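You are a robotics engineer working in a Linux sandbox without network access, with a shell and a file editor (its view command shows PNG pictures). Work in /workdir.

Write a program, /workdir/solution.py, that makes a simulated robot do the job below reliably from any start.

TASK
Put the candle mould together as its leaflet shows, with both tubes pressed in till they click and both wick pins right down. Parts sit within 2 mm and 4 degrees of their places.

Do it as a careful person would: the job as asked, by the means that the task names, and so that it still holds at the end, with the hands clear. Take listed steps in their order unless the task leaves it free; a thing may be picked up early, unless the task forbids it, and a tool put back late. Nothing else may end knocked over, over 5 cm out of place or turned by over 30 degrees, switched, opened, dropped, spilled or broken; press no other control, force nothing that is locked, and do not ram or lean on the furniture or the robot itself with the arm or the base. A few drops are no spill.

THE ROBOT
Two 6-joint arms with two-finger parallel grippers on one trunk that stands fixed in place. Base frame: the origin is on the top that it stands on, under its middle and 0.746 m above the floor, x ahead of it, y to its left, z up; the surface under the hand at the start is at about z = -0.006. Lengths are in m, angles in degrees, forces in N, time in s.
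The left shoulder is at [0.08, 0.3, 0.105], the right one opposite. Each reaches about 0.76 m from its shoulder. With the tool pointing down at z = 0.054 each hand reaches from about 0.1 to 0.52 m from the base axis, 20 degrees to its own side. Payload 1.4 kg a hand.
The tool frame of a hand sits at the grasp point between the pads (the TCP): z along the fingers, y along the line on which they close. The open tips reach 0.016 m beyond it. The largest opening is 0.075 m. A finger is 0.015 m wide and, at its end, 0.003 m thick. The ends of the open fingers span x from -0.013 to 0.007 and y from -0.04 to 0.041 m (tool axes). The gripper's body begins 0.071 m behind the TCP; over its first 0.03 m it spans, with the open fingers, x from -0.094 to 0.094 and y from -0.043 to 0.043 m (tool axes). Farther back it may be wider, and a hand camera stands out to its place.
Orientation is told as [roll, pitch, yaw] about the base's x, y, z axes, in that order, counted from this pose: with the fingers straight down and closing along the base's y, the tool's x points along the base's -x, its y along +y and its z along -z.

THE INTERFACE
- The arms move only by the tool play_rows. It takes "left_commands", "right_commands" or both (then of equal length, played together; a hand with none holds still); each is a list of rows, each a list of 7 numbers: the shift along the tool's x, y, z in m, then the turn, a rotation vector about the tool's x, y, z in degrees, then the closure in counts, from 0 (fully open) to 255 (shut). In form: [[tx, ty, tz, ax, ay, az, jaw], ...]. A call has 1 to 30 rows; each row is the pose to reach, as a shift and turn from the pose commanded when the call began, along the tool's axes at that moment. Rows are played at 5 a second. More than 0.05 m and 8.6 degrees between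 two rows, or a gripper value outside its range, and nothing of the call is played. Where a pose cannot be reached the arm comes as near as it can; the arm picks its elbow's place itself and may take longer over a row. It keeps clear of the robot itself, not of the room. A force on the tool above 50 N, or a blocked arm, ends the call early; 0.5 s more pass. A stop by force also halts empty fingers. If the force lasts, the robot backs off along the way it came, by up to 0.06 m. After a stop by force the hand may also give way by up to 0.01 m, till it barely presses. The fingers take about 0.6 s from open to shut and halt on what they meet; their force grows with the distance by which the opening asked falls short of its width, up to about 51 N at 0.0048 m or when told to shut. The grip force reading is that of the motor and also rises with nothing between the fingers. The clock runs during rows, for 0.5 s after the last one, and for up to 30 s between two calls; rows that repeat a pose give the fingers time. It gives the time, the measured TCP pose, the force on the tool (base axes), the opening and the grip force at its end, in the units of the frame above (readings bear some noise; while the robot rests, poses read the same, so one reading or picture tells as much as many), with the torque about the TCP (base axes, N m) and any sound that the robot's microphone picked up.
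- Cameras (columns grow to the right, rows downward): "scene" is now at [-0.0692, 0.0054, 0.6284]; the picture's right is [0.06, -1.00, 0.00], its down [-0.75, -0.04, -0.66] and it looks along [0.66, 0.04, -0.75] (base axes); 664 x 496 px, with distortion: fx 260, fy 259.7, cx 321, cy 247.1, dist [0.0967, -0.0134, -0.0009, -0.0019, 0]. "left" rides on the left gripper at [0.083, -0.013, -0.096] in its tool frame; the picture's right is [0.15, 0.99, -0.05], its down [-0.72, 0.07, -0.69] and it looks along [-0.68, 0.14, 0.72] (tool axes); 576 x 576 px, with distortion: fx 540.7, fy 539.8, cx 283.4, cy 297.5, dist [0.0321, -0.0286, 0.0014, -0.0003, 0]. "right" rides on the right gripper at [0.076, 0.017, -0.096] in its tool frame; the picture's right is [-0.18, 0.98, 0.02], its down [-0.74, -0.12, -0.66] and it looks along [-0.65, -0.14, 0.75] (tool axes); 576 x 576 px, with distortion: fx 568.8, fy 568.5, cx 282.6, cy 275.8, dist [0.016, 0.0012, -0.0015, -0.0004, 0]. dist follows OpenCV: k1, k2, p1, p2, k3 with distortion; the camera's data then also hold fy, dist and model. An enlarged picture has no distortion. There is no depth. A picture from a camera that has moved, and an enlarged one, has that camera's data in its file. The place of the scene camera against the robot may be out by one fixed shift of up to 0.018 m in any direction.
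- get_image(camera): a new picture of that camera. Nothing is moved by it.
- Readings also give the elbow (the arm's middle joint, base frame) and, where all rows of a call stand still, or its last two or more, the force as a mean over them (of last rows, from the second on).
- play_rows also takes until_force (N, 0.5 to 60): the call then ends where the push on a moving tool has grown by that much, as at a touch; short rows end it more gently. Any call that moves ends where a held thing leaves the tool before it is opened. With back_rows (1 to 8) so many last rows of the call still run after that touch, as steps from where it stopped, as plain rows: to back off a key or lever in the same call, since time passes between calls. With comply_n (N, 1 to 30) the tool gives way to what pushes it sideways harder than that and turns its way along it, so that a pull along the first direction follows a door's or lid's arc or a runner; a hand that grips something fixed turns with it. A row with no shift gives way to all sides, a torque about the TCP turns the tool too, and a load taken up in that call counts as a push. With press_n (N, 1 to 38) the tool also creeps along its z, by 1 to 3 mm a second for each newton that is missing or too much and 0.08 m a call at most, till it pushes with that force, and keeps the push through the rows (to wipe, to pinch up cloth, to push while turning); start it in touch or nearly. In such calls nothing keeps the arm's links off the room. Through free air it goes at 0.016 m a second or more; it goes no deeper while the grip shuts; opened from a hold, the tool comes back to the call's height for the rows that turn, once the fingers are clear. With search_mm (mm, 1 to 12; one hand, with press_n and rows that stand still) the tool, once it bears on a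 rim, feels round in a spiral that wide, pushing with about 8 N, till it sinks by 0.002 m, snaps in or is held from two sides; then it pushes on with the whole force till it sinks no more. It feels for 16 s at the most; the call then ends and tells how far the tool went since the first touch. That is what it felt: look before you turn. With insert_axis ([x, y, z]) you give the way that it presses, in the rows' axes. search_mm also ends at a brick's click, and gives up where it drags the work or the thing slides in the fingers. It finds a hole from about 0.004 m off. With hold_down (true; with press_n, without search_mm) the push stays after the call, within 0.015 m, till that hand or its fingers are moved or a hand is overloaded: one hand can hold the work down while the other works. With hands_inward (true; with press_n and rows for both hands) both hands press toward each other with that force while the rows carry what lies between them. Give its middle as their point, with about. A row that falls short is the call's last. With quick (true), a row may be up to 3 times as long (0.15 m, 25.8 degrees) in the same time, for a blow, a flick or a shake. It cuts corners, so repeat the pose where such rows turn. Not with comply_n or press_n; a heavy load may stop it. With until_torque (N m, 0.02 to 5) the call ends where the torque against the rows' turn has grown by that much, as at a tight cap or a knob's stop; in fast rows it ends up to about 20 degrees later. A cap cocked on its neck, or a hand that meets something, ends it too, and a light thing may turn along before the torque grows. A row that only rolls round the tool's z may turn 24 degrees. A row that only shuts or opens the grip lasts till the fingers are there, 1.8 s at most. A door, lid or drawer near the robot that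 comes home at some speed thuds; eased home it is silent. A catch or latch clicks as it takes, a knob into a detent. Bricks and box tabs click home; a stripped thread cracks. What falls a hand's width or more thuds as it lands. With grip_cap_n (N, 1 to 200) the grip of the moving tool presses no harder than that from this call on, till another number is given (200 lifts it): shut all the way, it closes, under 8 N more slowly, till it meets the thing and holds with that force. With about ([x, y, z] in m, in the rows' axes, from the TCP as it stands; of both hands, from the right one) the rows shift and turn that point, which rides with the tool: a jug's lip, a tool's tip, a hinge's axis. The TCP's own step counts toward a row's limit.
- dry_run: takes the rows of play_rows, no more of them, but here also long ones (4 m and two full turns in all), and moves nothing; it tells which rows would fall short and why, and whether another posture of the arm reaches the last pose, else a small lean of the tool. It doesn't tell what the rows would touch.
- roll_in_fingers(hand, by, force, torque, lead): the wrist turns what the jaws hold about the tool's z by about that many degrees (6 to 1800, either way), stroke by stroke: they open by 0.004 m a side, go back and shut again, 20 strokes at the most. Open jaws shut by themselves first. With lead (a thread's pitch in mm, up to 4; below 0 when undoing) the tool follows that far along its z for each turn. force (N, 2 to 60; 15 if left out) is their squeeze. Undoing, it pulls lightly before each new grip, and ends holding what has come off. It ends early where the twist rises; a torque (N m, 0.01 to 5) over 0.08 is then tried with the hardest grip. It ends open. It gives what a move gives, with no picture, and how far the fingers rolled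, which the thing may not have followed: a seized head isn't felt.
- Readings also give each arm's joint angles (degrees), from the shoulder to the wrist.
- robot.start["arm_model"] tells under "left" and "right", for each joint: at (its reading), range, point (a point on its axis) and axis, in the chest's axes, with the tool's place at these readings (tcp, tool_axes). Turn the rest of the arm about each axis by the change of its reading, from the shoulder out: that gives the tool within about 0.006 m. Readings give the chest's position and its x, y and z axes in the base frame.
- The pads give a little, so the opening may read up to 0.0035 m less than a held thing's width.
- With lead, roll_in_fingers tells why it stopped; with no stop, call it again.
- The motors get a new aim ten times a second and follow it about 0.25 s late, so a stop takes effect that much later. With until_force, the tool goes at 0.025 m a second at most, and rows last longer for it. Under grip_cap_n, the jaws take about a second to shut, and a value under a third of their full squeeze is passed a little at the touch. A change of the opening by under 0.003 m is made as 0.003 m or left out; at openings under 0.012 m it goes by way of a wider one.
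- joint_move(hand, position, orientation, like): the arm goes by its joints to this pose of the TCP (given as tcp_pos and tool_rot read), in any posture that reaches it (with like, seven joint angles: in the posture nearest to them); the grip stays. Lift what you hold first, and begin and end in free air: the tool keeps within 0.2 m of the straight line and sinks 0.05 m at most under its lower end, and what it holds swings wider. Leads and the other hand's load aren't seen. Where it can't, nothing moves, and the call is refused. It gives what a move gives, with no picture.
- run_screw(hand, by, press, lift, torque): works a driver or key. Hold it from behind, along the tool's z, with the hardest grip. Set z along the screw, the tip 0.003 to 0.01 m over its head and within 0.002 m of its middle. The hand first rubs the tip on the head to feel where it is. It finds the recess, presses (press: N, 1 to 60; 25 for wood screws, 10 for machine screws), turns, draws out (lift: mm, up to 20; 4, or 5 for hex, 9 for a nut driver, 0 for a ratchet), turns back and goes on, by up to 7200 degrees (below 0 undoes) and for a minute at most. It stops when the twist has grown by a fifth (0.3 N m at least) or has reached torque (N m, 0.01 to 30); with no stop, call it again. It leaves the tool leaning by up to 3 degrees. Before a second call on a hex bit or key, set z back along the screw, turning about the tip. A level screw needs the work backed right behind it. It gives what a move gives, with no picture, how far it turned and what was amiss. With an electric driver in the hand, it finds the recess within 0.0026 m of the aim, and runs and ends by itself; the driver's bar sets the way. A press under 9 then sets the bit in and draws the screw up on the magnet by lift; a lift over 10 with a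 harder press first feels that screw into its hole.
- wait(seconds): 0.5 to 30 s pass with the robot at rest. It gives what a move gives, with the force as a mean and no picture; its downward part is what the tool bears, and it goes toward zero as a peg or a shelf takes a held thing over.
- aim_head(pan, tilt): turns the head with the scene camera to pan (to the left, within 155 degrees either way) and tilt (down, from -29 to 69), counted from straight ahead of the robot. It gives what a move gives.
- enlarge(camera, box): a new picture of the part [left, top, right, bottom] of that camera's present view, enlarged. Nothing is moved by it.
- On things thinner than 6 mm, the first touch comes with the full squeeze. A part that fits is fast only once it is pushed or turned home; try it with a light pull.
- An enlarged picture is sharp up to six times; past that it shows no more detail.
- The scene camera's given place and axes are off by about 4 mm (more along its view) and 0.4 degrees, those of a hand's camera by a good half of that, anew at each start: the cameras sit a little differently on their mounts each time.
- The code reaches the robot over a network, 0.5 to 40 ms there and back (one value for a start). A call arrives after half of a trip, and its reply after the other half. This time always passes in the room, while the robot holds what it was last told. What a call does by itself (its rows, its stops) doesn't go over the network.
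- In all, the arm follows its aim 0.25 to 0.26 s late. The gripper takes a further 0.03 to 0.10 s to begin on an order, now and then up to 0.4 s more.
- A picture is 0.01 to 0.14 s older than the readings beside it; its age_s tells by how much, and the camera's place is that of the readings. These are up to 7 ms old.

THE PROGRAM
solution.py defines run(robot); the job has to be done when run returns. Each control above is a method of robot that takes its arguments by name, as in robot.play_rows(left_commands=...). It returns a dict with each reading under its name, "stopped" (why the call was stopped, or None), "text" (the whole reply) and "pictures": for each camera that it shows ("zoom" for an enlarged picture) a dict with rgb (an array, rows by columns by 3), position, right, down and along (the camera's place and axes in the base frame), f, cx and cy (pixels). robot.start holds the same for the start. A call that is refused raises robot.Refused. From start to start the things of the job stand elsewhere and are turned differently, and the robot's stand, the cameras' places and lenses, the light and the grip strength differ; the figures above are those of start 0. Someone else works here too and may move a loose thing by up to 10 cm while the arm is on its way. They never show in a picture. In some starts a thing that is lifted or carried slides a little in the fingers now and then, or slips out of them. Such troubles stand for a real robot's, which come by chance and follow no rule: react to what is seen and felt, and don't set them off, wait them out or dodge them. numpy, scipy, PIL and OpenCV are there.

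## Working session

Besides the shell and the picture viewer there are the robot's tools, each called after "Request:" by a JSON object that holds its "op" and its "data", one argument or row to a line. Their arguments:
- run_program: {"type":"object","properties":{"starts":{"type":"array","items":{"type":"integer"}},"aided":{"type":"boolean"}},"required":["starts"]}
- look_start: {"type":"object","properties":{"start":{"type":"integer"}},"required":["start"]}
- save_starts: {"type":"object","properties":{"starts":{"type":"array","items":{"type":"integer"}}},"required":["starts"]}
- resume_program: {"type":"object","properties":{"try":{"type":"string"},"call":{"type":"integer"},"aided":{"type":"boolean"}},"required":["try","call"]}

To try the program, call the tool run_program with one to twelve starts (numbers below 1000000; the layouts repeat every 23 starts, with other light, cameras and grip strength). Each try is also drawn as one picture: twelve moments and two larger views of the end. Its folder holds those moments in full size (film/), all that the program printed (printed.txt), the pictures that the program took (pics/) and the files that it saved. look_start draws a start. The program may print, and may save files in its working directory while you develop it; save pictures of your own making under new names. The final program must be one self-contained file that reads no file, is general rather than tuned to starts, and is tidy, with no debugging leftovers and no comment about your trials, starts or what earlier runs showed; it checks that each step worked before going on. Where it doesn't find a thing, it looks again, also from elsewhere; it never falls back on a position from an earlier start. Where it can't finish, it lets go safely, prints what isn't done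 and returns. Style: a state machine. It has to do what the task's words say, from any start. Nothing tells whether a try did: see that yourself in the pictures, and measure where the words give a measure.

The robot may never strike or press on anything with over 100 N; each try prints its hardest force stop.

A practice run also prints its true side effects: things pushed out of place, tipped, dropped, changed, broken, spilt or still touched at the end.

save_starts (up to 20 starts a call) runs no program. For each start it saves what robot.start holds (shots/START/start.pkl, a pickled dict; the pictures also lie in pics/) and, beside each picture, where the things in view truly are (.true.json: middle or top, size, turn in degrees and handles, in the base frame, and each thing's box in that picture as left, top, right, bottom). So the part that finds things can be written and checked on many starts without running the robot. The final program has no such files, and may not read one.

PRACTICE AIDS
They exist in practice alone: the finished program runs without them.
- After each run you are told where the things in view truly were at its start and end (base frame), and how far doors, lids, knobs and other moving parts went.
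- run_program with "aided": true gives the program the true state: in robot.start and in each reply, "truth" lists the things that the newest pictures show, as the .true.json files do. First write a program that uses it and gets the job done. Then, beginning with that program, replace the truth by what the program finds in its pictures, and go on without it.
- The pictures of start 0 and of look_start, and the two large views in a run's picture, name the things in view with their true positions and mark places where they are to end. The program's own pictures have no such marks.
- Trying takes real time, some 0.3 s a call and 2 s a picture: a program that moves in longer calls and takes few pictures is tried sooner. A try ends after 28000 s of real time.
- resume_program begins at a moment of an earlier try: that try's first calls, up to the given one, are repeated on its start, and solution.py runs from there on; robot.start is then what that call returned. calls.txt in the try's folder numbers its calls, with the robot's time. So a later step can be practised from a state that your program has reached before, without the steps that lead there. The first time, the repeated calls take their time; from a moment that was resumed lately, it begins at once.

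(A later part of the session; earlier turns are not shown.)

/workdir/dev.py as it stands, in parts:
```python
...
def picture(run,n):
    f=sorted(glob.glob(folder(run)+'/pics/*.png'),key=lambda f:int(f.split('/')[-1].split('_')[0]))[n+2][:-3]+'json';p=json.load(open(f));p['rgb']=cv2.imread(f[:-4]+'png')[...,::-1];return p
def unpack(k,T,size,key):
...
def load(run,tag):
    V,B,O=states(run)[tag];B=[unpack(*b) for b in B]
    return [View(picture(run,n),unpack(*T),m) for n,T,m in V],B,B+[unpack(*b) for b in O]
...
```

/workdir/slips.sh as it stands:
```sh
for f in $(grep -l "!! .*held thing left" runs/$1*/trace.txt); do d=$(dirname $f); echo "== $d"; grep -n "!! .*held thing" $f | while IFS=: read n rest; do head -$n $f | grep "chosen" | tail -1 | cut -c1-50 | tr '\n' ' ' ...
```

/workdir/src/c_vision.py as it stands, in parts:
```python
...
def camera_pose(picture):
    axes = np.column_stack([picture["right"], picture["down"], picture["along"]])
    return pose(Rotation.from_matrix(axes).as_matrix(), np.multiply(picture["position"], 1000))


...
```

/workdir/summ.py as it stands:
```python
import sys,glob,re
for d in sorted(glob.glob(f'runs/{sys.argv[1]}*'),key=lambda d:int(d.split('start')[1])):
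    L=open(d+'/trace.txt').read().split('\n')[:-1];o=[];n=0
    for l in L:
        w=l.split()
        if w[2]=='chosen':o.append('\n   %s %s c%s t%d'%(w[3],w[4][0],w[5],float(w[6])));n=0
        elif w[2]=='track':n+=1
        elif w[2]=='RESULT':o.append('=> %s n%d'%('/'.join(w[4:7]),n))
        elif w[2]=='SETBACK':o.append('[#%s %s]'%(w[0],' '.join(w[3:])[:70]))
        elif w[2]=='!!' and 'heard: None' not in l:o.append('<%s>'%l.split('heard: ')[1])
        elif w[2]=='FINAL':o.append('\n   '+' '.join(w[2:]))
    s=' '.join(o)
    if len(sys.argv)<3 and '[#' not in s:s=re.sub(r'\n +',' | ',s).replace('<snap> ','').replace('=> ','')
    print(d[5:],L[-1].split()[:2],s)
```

```bash
cd /workdir; python3 summ.py 035 | cut -c1-220 | grep -v "FINAL\|^   tube.*=> [^[]*$"; bash slips.sh 035 | cut -c1-130
```

```text
035_start1 ['328', '1763'] 
   pan l c4.23 t0 [#164 DROP pan [418. 295. 110.]] <thud> [#165 left] 
   pan l c4.20 t0 [#191 the left arm was stopped: stopped in row 1 (left hand): the held thing] [#251 no pan is in sight] 
   pan l c5.31 t0 [#278 the left hand doesn't see the pan] 
   pan l c4.81 t8 [#322 the left hand doesn't see the pan] 
035_start2 ['479', '1379'] 
   pan l c4.00 t0 [#169 DROP pan [273. 160. 124.]] <thud> [#170 left] 
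   pan l c6.51 t8 [#204 DROP pan [253. 109. 117.]] [#205 left] 
   pan l c7.42 t0 => 0.52/-0.20/0.30 n6 
   bridge l c6.07 t24 [#286 DROP bridge [254. 63. 143.]] [#287 left] 
   bridge l c6.03 t8 [#324 the left hand doesn't see the bridge] 
   bridge_ l c36.38 t164 [#362 the left hand doesn't see the bridge] 
   bridge_ l c19.38 t90 [#402 the left hand doesn't see the bridge] 
   bridge l c6.79 t0 [#439 the left hand doesn't see the bridge] [#474 no bridge can be taken] 
035_start4 ['266', '715'] 
   tube l c2.49 t10 [#55 the left hand doesn't see the tube] 
   pan l c3.78 t8 [#203 DROP pan [374. 96. 119.]] [#204 left] [#227 no pan can be taken] [#244 no pan can be taken] [#262 no pan can be taken] 
035_start5 ['546', '1150'] 
   pan l c4.38 t8 [#174 DROP pan [228. 74. 116.]] [#175 left] 
   pan l c6.62 t24 [#201 DROP pan [193. 40. 202.]] [#202 left] 
   pan r c3.96 t8 => 0.51/0.17/0.38 n6 
   bridge r c5.31 t16 [#271 the right hand doesn't see the bridge] 
   bridge r c6.00 t16 [#297 DROP bridge [212. 7. 132.]] [#298 left] 
   bridge_ l c15.10 t90 [#331 the left hand doesn't get to the bridge] 
   bridge_ l c16.11 t90 [#355 the left hand doesn't get to the bridge] 
   bridge_ r c16.64 t90 
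   bridge_ l c14.05 t90 
   bridge_ l c12.25 t90 [#474 the left arm was stopped: stopped in row 7 (left hand): the held thing] 
   bridge_ l c14.55 t90 [#505 the left hand doesn't get to the bridge] 
   bridge_ l c14.72 t90 
035_start7 ['562', '1145'] 
   pan l c3.07 t0 [#173 DROP pan [437. 226. 112.]] <thud> [#174 left] 
   pan l c3.68 t16 => 0.46/-0.08/0.07 n4 
   bridge l c5.09 t16 [#247 DROP bridge [269. -53. 133.]] <thud> [#248 left] 
   bridge l c4.65 t8 => 0.49/0.51/0.69 n7 
   pin l c3.79 t26 [#338 DROP pin [366. 37. 136.]] <thud> [#339 left] 
   pin l c3.38 t26 => 0.21/-0.52/0.65 n10 
   pin l c6.96 t72 [#469 the left hand doesn't see the pin] 
   pin l c4.81 t64 [#503 the left hand doesn't see the pin] [#535 no pin can be taken] [#558 no pin can be taken] 
035_start8 ['1056', '2344'] 
   tube l c3.13 t10 [#122 the left hand doesn't see the tube] 
   pan l c3.93 t8 [#209 the left arm was stopped: stopped in row 5 (left hand): the held thing] 
   pan l c4.59 t8 [#233 DROP pan [321. 157. 127.]] <thud> [#234 left] 
   pan l c4.90 t0 => 0.51/-0.48/0.30 n4 
   bridge l c5.18 t8 [#314 DROP bridge [243. 8. 141.]] [#315 left] 
   bridge r c7.99 t16 [#358 the right hand doesn't get to the bridge] 
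   bridge l c8.69 t8 => 0.29/0.17/0.34 n5 
   pin r c4.47 t32 [#437 DROP pin [266. -3. 147.]] [#438 left] 
   pin r c4.31 t32 [#567 the pin doesn't come over its seat] [#671 the pin doesn't enter its seat] => 2.04/1.20/2.57 n49 [#830 no more parts sit right than before] 
   pin! l c1.75 t16 => 2.97/-0.06/1.32 n3 [#892 no more parts sit right than before] 
   pin! r c2.74 t26 => 2.37/-0.02/0.72 n9 [#976 no more parts sit right than before] 
   pin! r c2.64 t26 [#1014 the right hand doesn't get to the pin] 
   pin! l c2.93 t26 [#1050 the left hand doesn't get to the pin] 
035_start10 ['222', '505'] 
   pan l c3.50 t0 [#174 DROP pan [301. 207. 129.]] <thud> [#175 left] [#187 no pan can be taken] [#194 no pan can be taken] [#218 no pan can be taken] 
035_start13 ['672', '1534'] 
   pan l c3.57 t0 [#172 the left arm was stopped: stopped in row 4 (left hand): the held thing] 
   pan l c4.00 t0 [#195 the left arm was stopped: stopped in row 7 (left hand): the held thing] 
   pan l c4.55 t0 => 0.35/-0.21/0.21 n4 
   bridge l c5.33 t16 [#264 DROP bridge [248. 47. 175.]] [#265 left] 
   bridge l c6.52 t0 => 0.43/0.37/0.30 n6 
   pin l c4.33 t26 [#364 DROP pin [242. 80. 141.]] <thud, thud> [#365 left] 
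   pin l c4.32 t26 => 0.79/-0.14/0.34 n15 [#508 no pin can be taken] [#520 no pin can be taken] 
   pin_ l c28.40 t72 
   pin l c5.77 t64 => 1.52/-0.12/1.86 n12 
== runs/035_start1
 178  338 chosen pan left 4.20 0.00 [0 0 88.00] [   189  352 == carry  stopped in row 1 (le 
t: 304.3 left_tcp_pos: [0.424, 0.2911, 0.0182] right_tcp_pos: [0.2511, -0.4633, 0.2802] 
t: 313.9 left_tcp_pos: [0.3175, 0.183, 0.1453] right_tcp_pos: [0.2511, -0.4633, 0.2802] 
 273 1291 confirm pan 0.68 [333.32 196.96  42.97] 34.15 [0.68 0.69 0.68] [0.68] 
== runs/035_start13
 159  297 chosen pan left 3.57 0.00 [0 0 88.00] [-  171  315 == carry  stopped in row 4 (le 
t: 270.9 left_tcp_pos: [0.3993, 0.2555, 0.0189] right_tcp_pos: [0.2458, -0.4546, 0.2753] 
t: 275.0 left_tcp_pos: [0.3995, 0.2552, 0.0944] right_tcp_pos: [0.2458, -0.4546, 0.2753] 
 184  328 confirm pan 0.86 [397.66 254.09   0.  ] 0.00 [0.86 0.86] [0.86] [541] 
 184  331 chosen pan left 4.00 0.00 [0 0 88.00] [   194  344 == lift  stopped in row 7 (le 
t: 305.4 left_tcp_pos: [0.3982, 0.2571, 0.0173] right_tcp_pos: [0.246, -0.4543, 0.2752] 
t: 307.4 left_tcp_pos: [0.3976, 0.2564, 0.0406] right_tcp_pos: [0.246, -0.4544, 0.2752] 
 207  362 confirm pan 0.86 [394.89 254.64   0.  ] 0.00 [0.86 0.86] [0.86] [541] 
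== runs/035_start5
 456  959 chosen bridge_ left 12.25 90.00 [0 0 96.  473  983 == divert  stopped in row 7 (le 
t: 806.8 left_tcp_pos: [0.4044, 0.1917, 0.0204] right_tcp_pos: [0.251, -0.4528, 0.2781] 
t: 813.8 left_tcp_pos: [0.3919, 0.1882, 0.1094] right_tcp_pos: [0.251, -0.4528, 0.2781] 
 493 1012 confirm bridge 0.83 [403.58 157.06   8.73] 90.60 [0.83 0.84 1.  ] [0.8
== runs/035_start8
 192  342 chosen pan left 3.93 8.00 [0 0 88.00] [   208  367 == carry  stopped in row 5 (le 
t: 305.7 left_tcp_pos: [0.4404, 0.1932, 0.0198] right_tcp_pos: [0.2366, -0.4475, 0.2699] 
t: 310.0 left_tcp_pos: [0.4418, 0.1941, 0.1169] right_tcp_pos: [0.2366, -0.4475, 0.2699] 
 221  384 confirm pan 0.86 [433.1  184.19  -0.  ] 0.00 [0.86 0.86] [0.86] [541] 
```

```bash
cd /workdir && cat > ends.py <<'EOF'
# python3 ends.py RUN start... : last overview-like scene picture of each, cropped round the mould
import sys,glob,json,cv2,numpy as np
ims=[]
for s in sys.argv[2:]:
    d=glob.glob(f'runs/{sys.argv[1]}_start{s}')[0]
    F=sorted(glob.glob(d+'/pics/*.png'),key=lambda f:int(f.split('/')[-1].split('_')[0]))
    for f in F[::-1]:
        p=json.load(open(f[:-3]+'json'));im=None
        if p['position'][2]>0.5 and p['f']<700: im=cv2.imread(f);break
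    im=cv2.resize(im[110:400,130:520],(600,446),interpolation=cv2.INTER_CUBIC);cv2.putText(im,s,(5,25),0,.8,(0,255,255),2);ims.append(im)
while len(ims)%3:ims.append(ims[0]*0)
cv2.imwrite('v/a.jpg',np.vstack([np.hstack(ims[i:i+3]) for i in range(0,len(ims),3)]))
EOF
python3 ends.py 035 1 2 4 10 7 8
```

```text
(no output)
```

View /workdir/v/a.jpg

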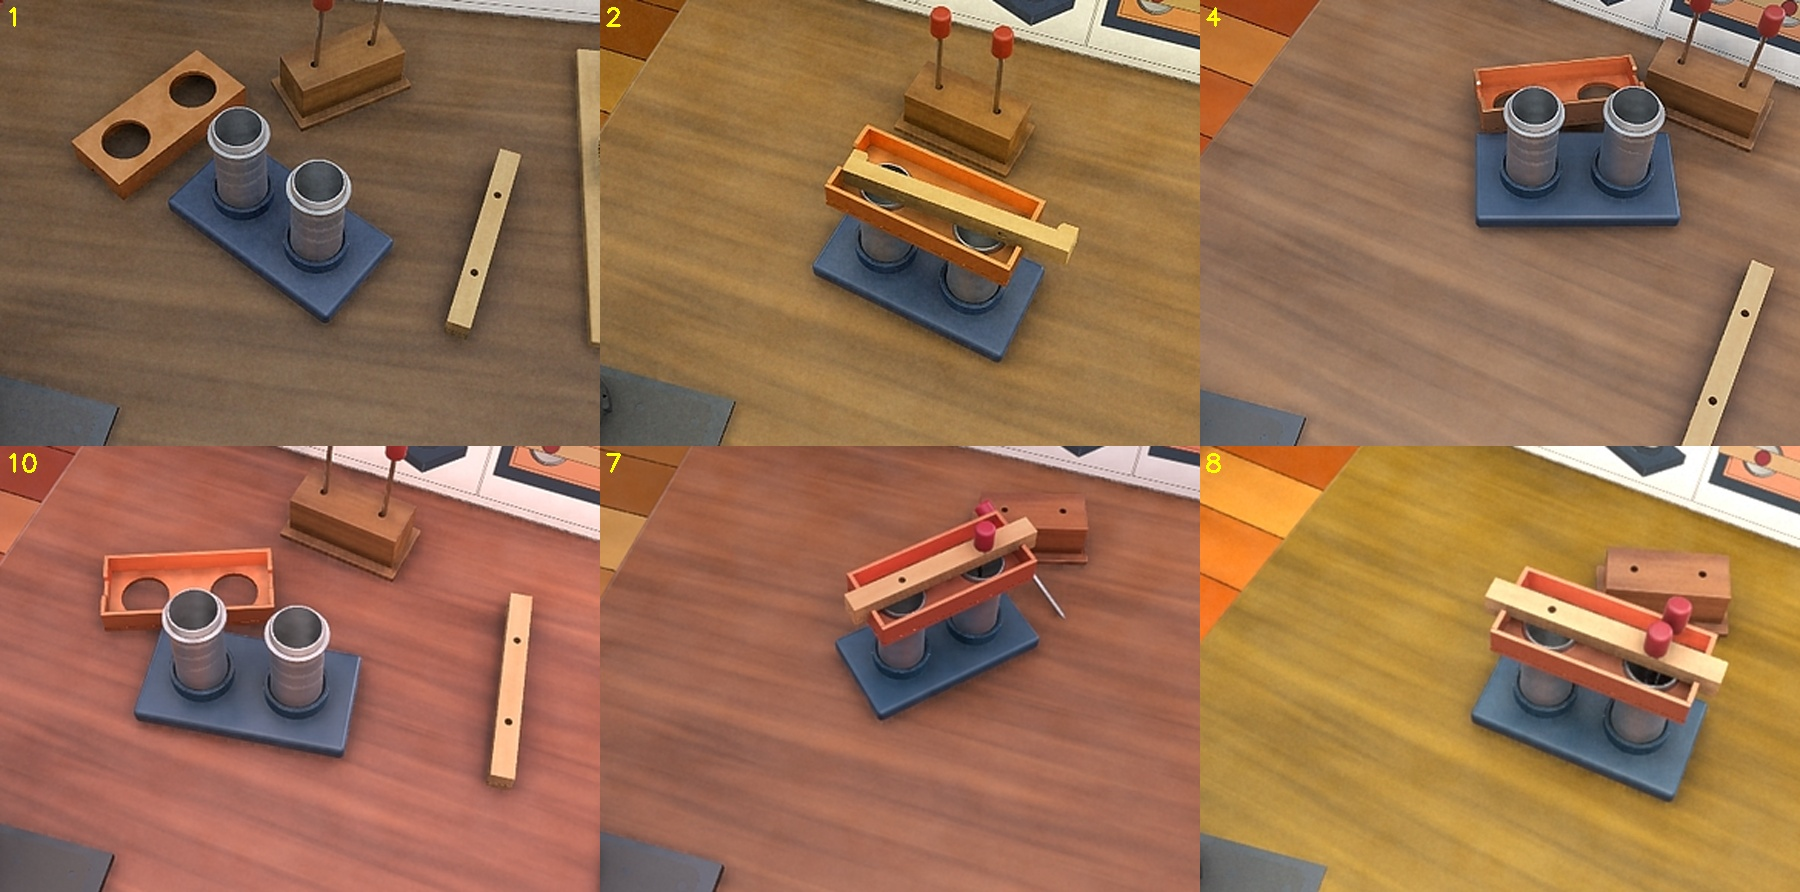

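```bash
cd /workdir && ls && wc -l src/*.py && cat build.sh && cat src/f_plan.py
```

```text
build.sh
calls.py
dev.py
ed.py
ends.py
fall.py
handerr.pkl
inhand.py
lint.py
low.py
mont.py
near.py
pics
runs
shots
show.py
show2.py
sim.py
slides.py
slips.sh
solution.py
src
src_014
src_017
src_019
src_022
src_023
src_029
src_030
src_033
start0
summ.py
t1.py
t2.py
t_board.py
t_board2.py
t_board3.py
t_centre.py
t_clut.py
t_clut2.py
t_col.py
t_dims.py
t_err.py
t_fine.py
t_flip.py
t_fric.py
t_geo.py
t_hand0.py
t_hand1.py
t_hand2.py
t_leaf.py
t_ped.py
t_post.py
t_prop.py
t_rank.py
t_rank2.py
t_reach.py
t_search.py
t_tour.py
tile.py
tr.sh
v
x_depth.py
x_fine.py
x_fric.py
x_in.py
x_over.py
   106 src/a_geom.py
   137 src/b2_models.py
    84 src/b_shape.py
   407 src/c_vision.py
   314 src/d_arm.py
    31 src/dev_draw.py
    27 src/dev_drop.py
    43 src/dev_models.py
    13 src/dev_pluck.py
     9 src/dev_resume.py
    36 src/dev_trace.py
   264 src/dev_vision_old.py
   372 src/e_bench.py
   297 src/f_plan.py
   551 src/g_job.py
    36 src/kin0.py
  2727 total
#!/bin/bash
# usage: build.sh [extra files appended]  (dev build with tracing);  build.sh final
cd /workdir
SRC="src/a_geom.py src/b_shape.py src/b2_models.py src/c_vision.py src/d_arm.py $(ls src/e_*.py src/f_*.py src/g_*.py 2>/dev/null)"
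if [ "$1" = final ]; then cat $SRC | grep -v '^ *trace(' > solution.py
else cat $SRC src/dev_draw.py src/dev_trace.py "$@" > solution.py; fi
python3 -c "import ast;ast.parse(open('solution.py').read())"


# --------------------------------------------------------------------------
# Planning: grips, viewpoints and ways that keep clear of things
# --------------------------------------------------------------------------

# height: of the pinch on the part; width: between the pads; wide, loose: the opening to take it
# and to let it go; tilts: of the fingers; offsets: along the part; shy: how far the tips hold
# back; rolls: of the whole grip about the part's long axis; aside: from that axis to the pinch
Hold = collections.namedtuple("Hold", "height width wide loose tilts offsets shy rolls aside",
                              defaults=((0,), 0, (0,), 0))
PINCH = np.array([1.0, 0.0, 10.0])        # in the tool's axes
TAKING = {"tube": Hold(34, 41.7, 62, 53, (10, 17, 24, 31)),
          "pan": Hold(9.5, 56, 75, 70, (0, 8, 16, 24, -8, -16), (0, -20, 20)),
          "bridge": Hold(9.5, 16, 36, 27, (0, 8, 16, 24, -8, -16), (0, -20, 20)),
          "pin": Hold(111, 14.6, 34, 28, (26, 32, 38, 44, 50))}
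# For a part that has fallen over: to raise it, or else to shift it to where it can be raised.
RAISING = {"tube": Hold(52, 41.7, 62, 54, (48, 54)),
           "bridge": Hold(12, 16, 34, 21, (0, 16, -16), (0, -20, 20), 1.5, (90, -90, 180)),
           "pin": Hold(111, 14.6, 32, 28, (56, 64, 72), shy=2.5)}
SHIFTING = {"tube": Hold(35, 41.7, 56, 54, (90, -90, 72, -72, 108, -108), (0, -20, 20)),
            "pin": Hold(80, 3.6, 20, 20, (90, -90, 72, -72, 108, -108), (0, -25), shy=2.5)}
# For a tube that stands where the open fingers have no room: by its rim, to shift it.
PLUCKING = {"tube": Hold(80.5, 3.2, 18, 16, (0, 8), aside=15.5)}
# For a part that sticks in its seat: the fingertips on a tube's collar, or shut on a pin's knob.
PUSHING = {"tube": Hold(82.5, 35.5, 50, 50, (0, 4, 8, 12)),
           "pin": Hold(130, 0, 0, 0, (0, 8, 16, 24))}
# How far over its seat a part first meets it.
MOUTH = {"tube": 12, "pan": 7, "bridge": 13, "pin": 100}
HEADROOM = 72.0                           # on the way, for whatever else lies on the table
TUBE_HEADROOM = 24.0                      # a tube, which could roll away if it fell, stays low

# grip: the tool's pose on the part; goal: the part's pose where it is to be let go
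Plan = collections.namedtuple("Plan", "cost arm part hold grip goal")


def likenesses(kind, T):
    """The poses that look the same as this one."""
    return [T @ pose(turn(Z * spin)) for spin in range(0, 360, 15 if kind in ROUND else 180)]


def grips(part, hold):
    """The tool's poses on a part that a hold allows, with how far each is from the best one."""
    for offset, tilt, roll in itertools.product(hold.offsets, hold.tilts, hold.rolls):
        pinch = (Z * hold.height + Y * hold.aside) * part.size
        pinch += offset * (Z if part.kind in ROUND else X)
        yield (abs(abs(tilt) - hold.tilts[0]) / 25 + abs(offset) / 15,
               pose(turn(X * roll) @ aimed(0, tilt), pinch) @ pose(p=-PINCH - Z * hold.shy))


def cheapest(options):
    return min(options, key=lambda option: option[0], default=(np.inf, None))


class Planner:
    def __init__(self, bench):
        self.bench = bench
        self.tried = []         # the tool poses that were chosen for the part in work

    def other(self, arm):
        return next(other for other in self.bench.arms if other is not arm)

    def obstacles(self, *ignored):
        bench = self.bench
        bodies = [MAST, *(arm.pedestal() for arm in bench.arms), *bench.parts, *bench.leaflets]
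        return [body for body in bodies if body not in ignored]

    @staticmethod
    def clearance(bodies, obstacles):
        return min((body.gap(obstacle) for body in bodies for obstacle in obstacles), default=99)

    def hidden(self, points, bodies, eye=None):
        """The share of the points that these bodies hide, from the head if no eye is given."""
        eye = self.bench.head.T[:3, 3] if eye is None else eye
        return float(np.any([body.hides(points, eye) for body in bodies], axis=0).mean())

    def tries(self, T, within):
        return sum(max(apart(T, other)) < within for other in self.tried)

    # Ways

    @staticmethod
    def ways(arm, start, goal):
        """Ways between two postures, the lowest and most direct first."""
        yield [goal]
        ends = [arm.tool(start), arm.tool(goal)]
        top = max(T[2, 3] for T in ends)
        for rise, draw in ((5, 0), (5, 60), (5, 120), (35, 0), (35, 60), (70, 0), (70, 60),
                           (110, 0), (110, 80), (160, 40), (160, 120)):
            over = [shifted(T, Z * (min(top + rise, 290) - T[2, 3])) for T in ends]
            drawn = [shifted(T, -arm.outward(T[:3, 3]) * min(draw, arm.radius(T) - 190))
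                     for T in over]
            way = [arm.leaning(T) for T in [over[0], *drawn[:2 * bool(draw)], over[1]]]
            if all(q is not None for q in way):
                yield way + [goal]
        for shoulder, elbow in ((5, 8), (5, 22), (18, 5), (15, 30)):
            bend = np.array([0, shoulder, elbow, 0, 0, 0])
            yield [(q - bend).clip(*arm.limits.T) for q in (start, goal)] + [goal]

    def travel(self, arm, goal, margin=24.0):
        """Takes an arm to a posture on a way that keeps its headroom over the table and a margin
        from all things; less of either only as far as the way's ends call for it."""
        start, held = arm.joints(), arm.held
        obstacles = self.obstacles(held) + self.other(arm).bodies()
        in_hand = inverse(arm.tool()) @ held.T if held else None
        headroom = HEADROOM if held else 2 * HEADROOM
        if held and held.kind == "tube":
            headroom, obstacles = TUBE_HEADROOM, obstacles + self.bench.boards
        margins, slopes = np.transpose([(headroom, 0.7)] + [(margin, 0.15)] * len(obstacles))

        def gaps(q):
            bodies = arm.bodies(q) + ([held.at(arm.tool(q) @ in_hand)] if held else [])
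            return np.array([[body.height(), *map(body.gap, obstacles)] for body in bodies])

        ends = [(arm.tool(start), gaps(start)), (arm.tool(goal), np.maximum(gaps(goal), 4))]

        def lack(way, limit):
            worst = 0.0
            for a, b in zip([start] + way, way):
                shift, angle = apart(arm.tool(a), arm.tool(b))
                for q in np.linspace(a, b, int(max(shift, 2 * angle) / 15) + 2)[1:]:
                    near = [gap - 2 + slopes * apart(arm.tool(q), T)[0] for T, gap in ends]
                    wanted = np.min(near, axis=0).clip(max=margins)
                    worst = max(worst, ((wanted - gaps(q)) / np.maximum(wanted, 4)).max())
                    if worst >= limit:
                        return worst
            return worst

        best, least = None, 0.6
        for way in self.ways(arm, start, goal):
            lacking = lack(way, least)
            if lacking < least:
                best, least = way, lacking - 0.05
            if least < 0.05:
                break
        if best is None:
            raise Setback(f"the {arm.side} arm has no clear way")
        trace("travel", arm.side, len(best), least, [e[1].min() for e in ends], goal)
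        arm.fly(best)
        trace("      arrived", arm.joints() - goal, arm.lead(), arm.sag)

    def park(self, arm):
        if np.abs(arm.joints() - arm.parked()).max() > 8:
            self.travel(arm, arm.parked())

    # Viewpoints

    def tour(self, arm, count):
        """Postures as unlike each other as can be, from which a hand sees the kit."""
        middles = np.array([part.middle() for part in self.bench.parts])
        poses = [T for target in np.linspace(self.bench.foot.middle() + Z * 25, middles.mean(0), 3)
                 for T in arm.viewpoints(target, (270, 320, 380))]

        def shows_most(T):
            p = apply(inverse(T @ arm.mount), middles)
            return (np.abs(p[:, :2]).max(1) < 0.5 * p[:, 2]).mean() > 0.55

        poses = [T for T in poses if slant(T) > 138 and T[2, 3] > 135 and shows_most(T)]
        free = [q for q, room in map(arm.posture, poses)
                if room > 5 and self.clearance(arm.bodies(q), self.obstacles()) > 55]
        chosen = [arm.parked()]
        for _ in free[:count]:
            chosen.append(max(free, key=lambda q: min(length((q - c) * (2, 2, 2, 1, 1, 1))
                                                      for c in chosen)))
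        return sorted(chosen[1:], key=lambda q: q[5])

    def lookout(self, arm, points, busy):
        """A posture, if there is one, from which a hand sees these points from another side than
        the head does, and is out of the way of the busy bodies."""
        target, screens = points.mean(0), busy + self.obstacles()
        from_head = unit(flat(self.bench.head.T[:3, 3] - target))
        shown = np.vstack([points, self.bench.foot.balls()[0]])

        @functools.lru_cache(maxsize=None)
        def seeing(*eye):
            return (abs(unit(flat(eye - target)) @ from_head) + length(eye - target) / 300
                    + 3 * self.hidden(points, screens, eye))

        def viewing(T):
            return seeing(*(T @ arm.mount)[:3, 3].round()) - slant(T) / 150 + self.tries(T, 70)

        least, best = np.inf, None
        for T in sorted(arm.viewpoints(target, (220, 270, 330, 400)), key=viewing):
            if viewing(T) >= least:
                break
            q, room = arm.posture(T)
            bodies = arm.bodies(q)
            if (room > 5 and bodies[0].height() > HEADROOM + 25
                    and self.clearance(bodies, busy) > 38
                    and self.clearance(bodies, self.obstacles()) > 28):
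                cost = viewing(T) + 4 * self.hidden(shown, bodies)
                least, best = cheapest([(least, best), (cost, q)])
        return best

    def post(self, plan):
        """A lookout for the free hand on the place where a part meets its seat."""
        arm, part = plan.arm, plan.part
        mouth = MOUTH[part.kind] * part.size
        postures = [arm.leaning(shifted(plan.goal @ plan.grip, Z * rise))
                    for rise in (0, mouth + 20, 60)]
        busy = [body for q in postures if q is not None for body in arm.bodies(q, arm.WIDEST)]
        meeting = part.at(shifted(plan.goal, Z * mouth))
        points = np.vstack([body.balls()[0] for body in self.bench.foot.whole() + [meeting]])
        nearest = np.argsort(np.linalg.norm(points - meeting.T[:3, 3], axis=1))[:180:2]
        return self.lookout(self.other(arm), points[nearest], busy)

    # Grips

    def cost(self, arm, part, at, grip, rise, opening):
        """How awkward it is to hold a part at a pose and this far over it."""
        T = at @ grip
        if (T[:3, 0] @ arm.outward(T[:3, 3]) > 0.5 or T[2, 2] > 0
                or abs(T[2, 1]) > (0.3 if part.kind in ROUND else 0.94)):
            return np.inf
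        (low, room), (high, high_room) = arm.posture(T), arm.posture(shifted(T, Z * rise))
        room = min(room, high_room)
        if room < 1.5:
            return np.inf
        bodies = arm.bodies(low, opening)
        swept = bodies + arm.bodies(high, opening) + [arm.hand(shifted(T, Z * 45), opening)]
        gap = self.clearance(swept, self.obstacles(part))
        if gap < 1.5 or bodies[0].height() < 0:
            return np.inf
        wrist, points = (low - arm.home)[4:], part.at(at).balls()[0]
        over_boards = max(15 - self.clearance(bodies, self.bench.boards), 0)
        blinded = self.hidden(points, [arm.pedestal()], (T @ arm.mount)[:3, 3])
        return (6 / min(room, 14) + 10 / min(gap, 25) + wrist @ wrist / 100 ** 2 + 4 * abs(T[2, 1])
                + (over_boards / 12) ** 2 + self.hidden(points, bodies) + 25 * blinded)

    def seating(self, arm, part, grip, seat, sway=6):
        """The least awkward way to bring a part that is held so to its seat: cost and pose. It
        should be able to hover upright there, even if it sways so far between the pads."""
        hover, options = MOUTH[part.kind] * part.size + 7, []
        if part.kind == "tube" and (slant(grip) < 145 or abs(inverse(grip)[1, 3]) > 10):
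            return np.inf, None
        for T in likenesses(part.kind, seat):
            cost = self.cost(arm, part, T, grip, min(hover, 50), TAKING[part.kind].loose)
            over = shifted(T @ grip, Z * hover)
            for angle in (-sway, 0, sway) if cost < np.inf else ():
                cost += np.clip(1 - arm.posture(turned(over, over[:3, 1] * angle))[1] / 3, 0, 5)
            options.append((cost, T))
        return cheapest(options)

    def free_places(self, part):
        """Free places on the table from which a part can be taken well: costs and poses."""
        options = []
        for spot, yaw in itertools.product(self.bench.spots, range(0, 360, 30)):
            T = pose(turn(Z * yaw), spot)
            if part.kind != "pin":
                options.append((0, T))
            if part.kind in LYING:
                T, hold = T @ scaled(LYING[part.kind][0], part.size), RAISING[part.kind]
                _, grip = cheapest(pair for pair in grips(part, hold) if (T @ pair[1])[2, 2] < -0.5)
                cost = min(self.cost(arm, part, T, grip, 10, hold.wide) for arm in self.bench.arms)
                options.append((20 + cost, T))
        obstacles = self.obstacles(part) + self.bench.boards
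        gaps = [self.clearance([part.at(T)], obstacles) for _, T in options]
        return [(cost + 30 / min(gap, 40), T) for (cost, T), gap in zip(options, gaps)
                if cost < np.inf and gap > 12]

    def resting(self, arm, part, grip, places):
        """The least awkward of these places for a part that is held so. Where the hand can't get
        low enough, the part is left tipped by a share of the way, and settles by itself."""
        best, shares = (np.inf, None), {"bridge": (0, 0.27), "pin": (0, 0.3, 0.6)}
        for tipped, (cost, T) in itertools.product(shares.get(part.kind, (0,)), places):
            cost += 20 * tipped
            if cost < best[0]:
                if part.kind in ROUND and lies(part.at(T)):
                    T = T @ pose(turn(Z * -bearing(grip[:3, 2])))
                T = turned(T, swing((T @ grip)[:3, 2], -Z) * tipped)
                T = shifted(T, -Z * part.at(T).height())
                opening = RAISING.get(part.kind, TAKING[part.kind]).loose
                best = cheapest([best, (cost + self.cost(arm, part, T, grip, 10, opening), T)])
        return best

    def plans(self, part, hold, placing):
        """For each arm, the best way to take a part and to place it as that function would.
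        Ways that are like one that has been tried cost more."""
        for arm in self.bench.arms:
            best = Plan(np.inf, arm, part, hold, None, None)
            for penalty, grip in grips(part, hold):
                cost, grip = cheapest(
                    (penalty + self.cost(arm, part, part.T, spun @ grip, 10, hold.wide)
                     + self.tries(part.T @ spun @ grip, 25) ** 2, spun @ grip)
                    for spun in likenesses(part.kind, np.eye(4)))
                if cost < best.cost:
                    extra, goal = placing(arm, part, grip)
                    best = cheapest([best, Plan(cost + extra, arm, part, hold, grip, goal)])
            if best.cost < np.inf:
                yield best

    def removals(self, part):
        """Plans to bring a part to a better place on the table."""
        placing = functools.partial(self.resting, places=self.free_places(part))
        for holds in (RAISING, SHIFTING) if lies(part) else (TAKING, PLUCKING):
            if part.kind in holds:
                yield from self.plans(part, holds[part.kind], placing)
```

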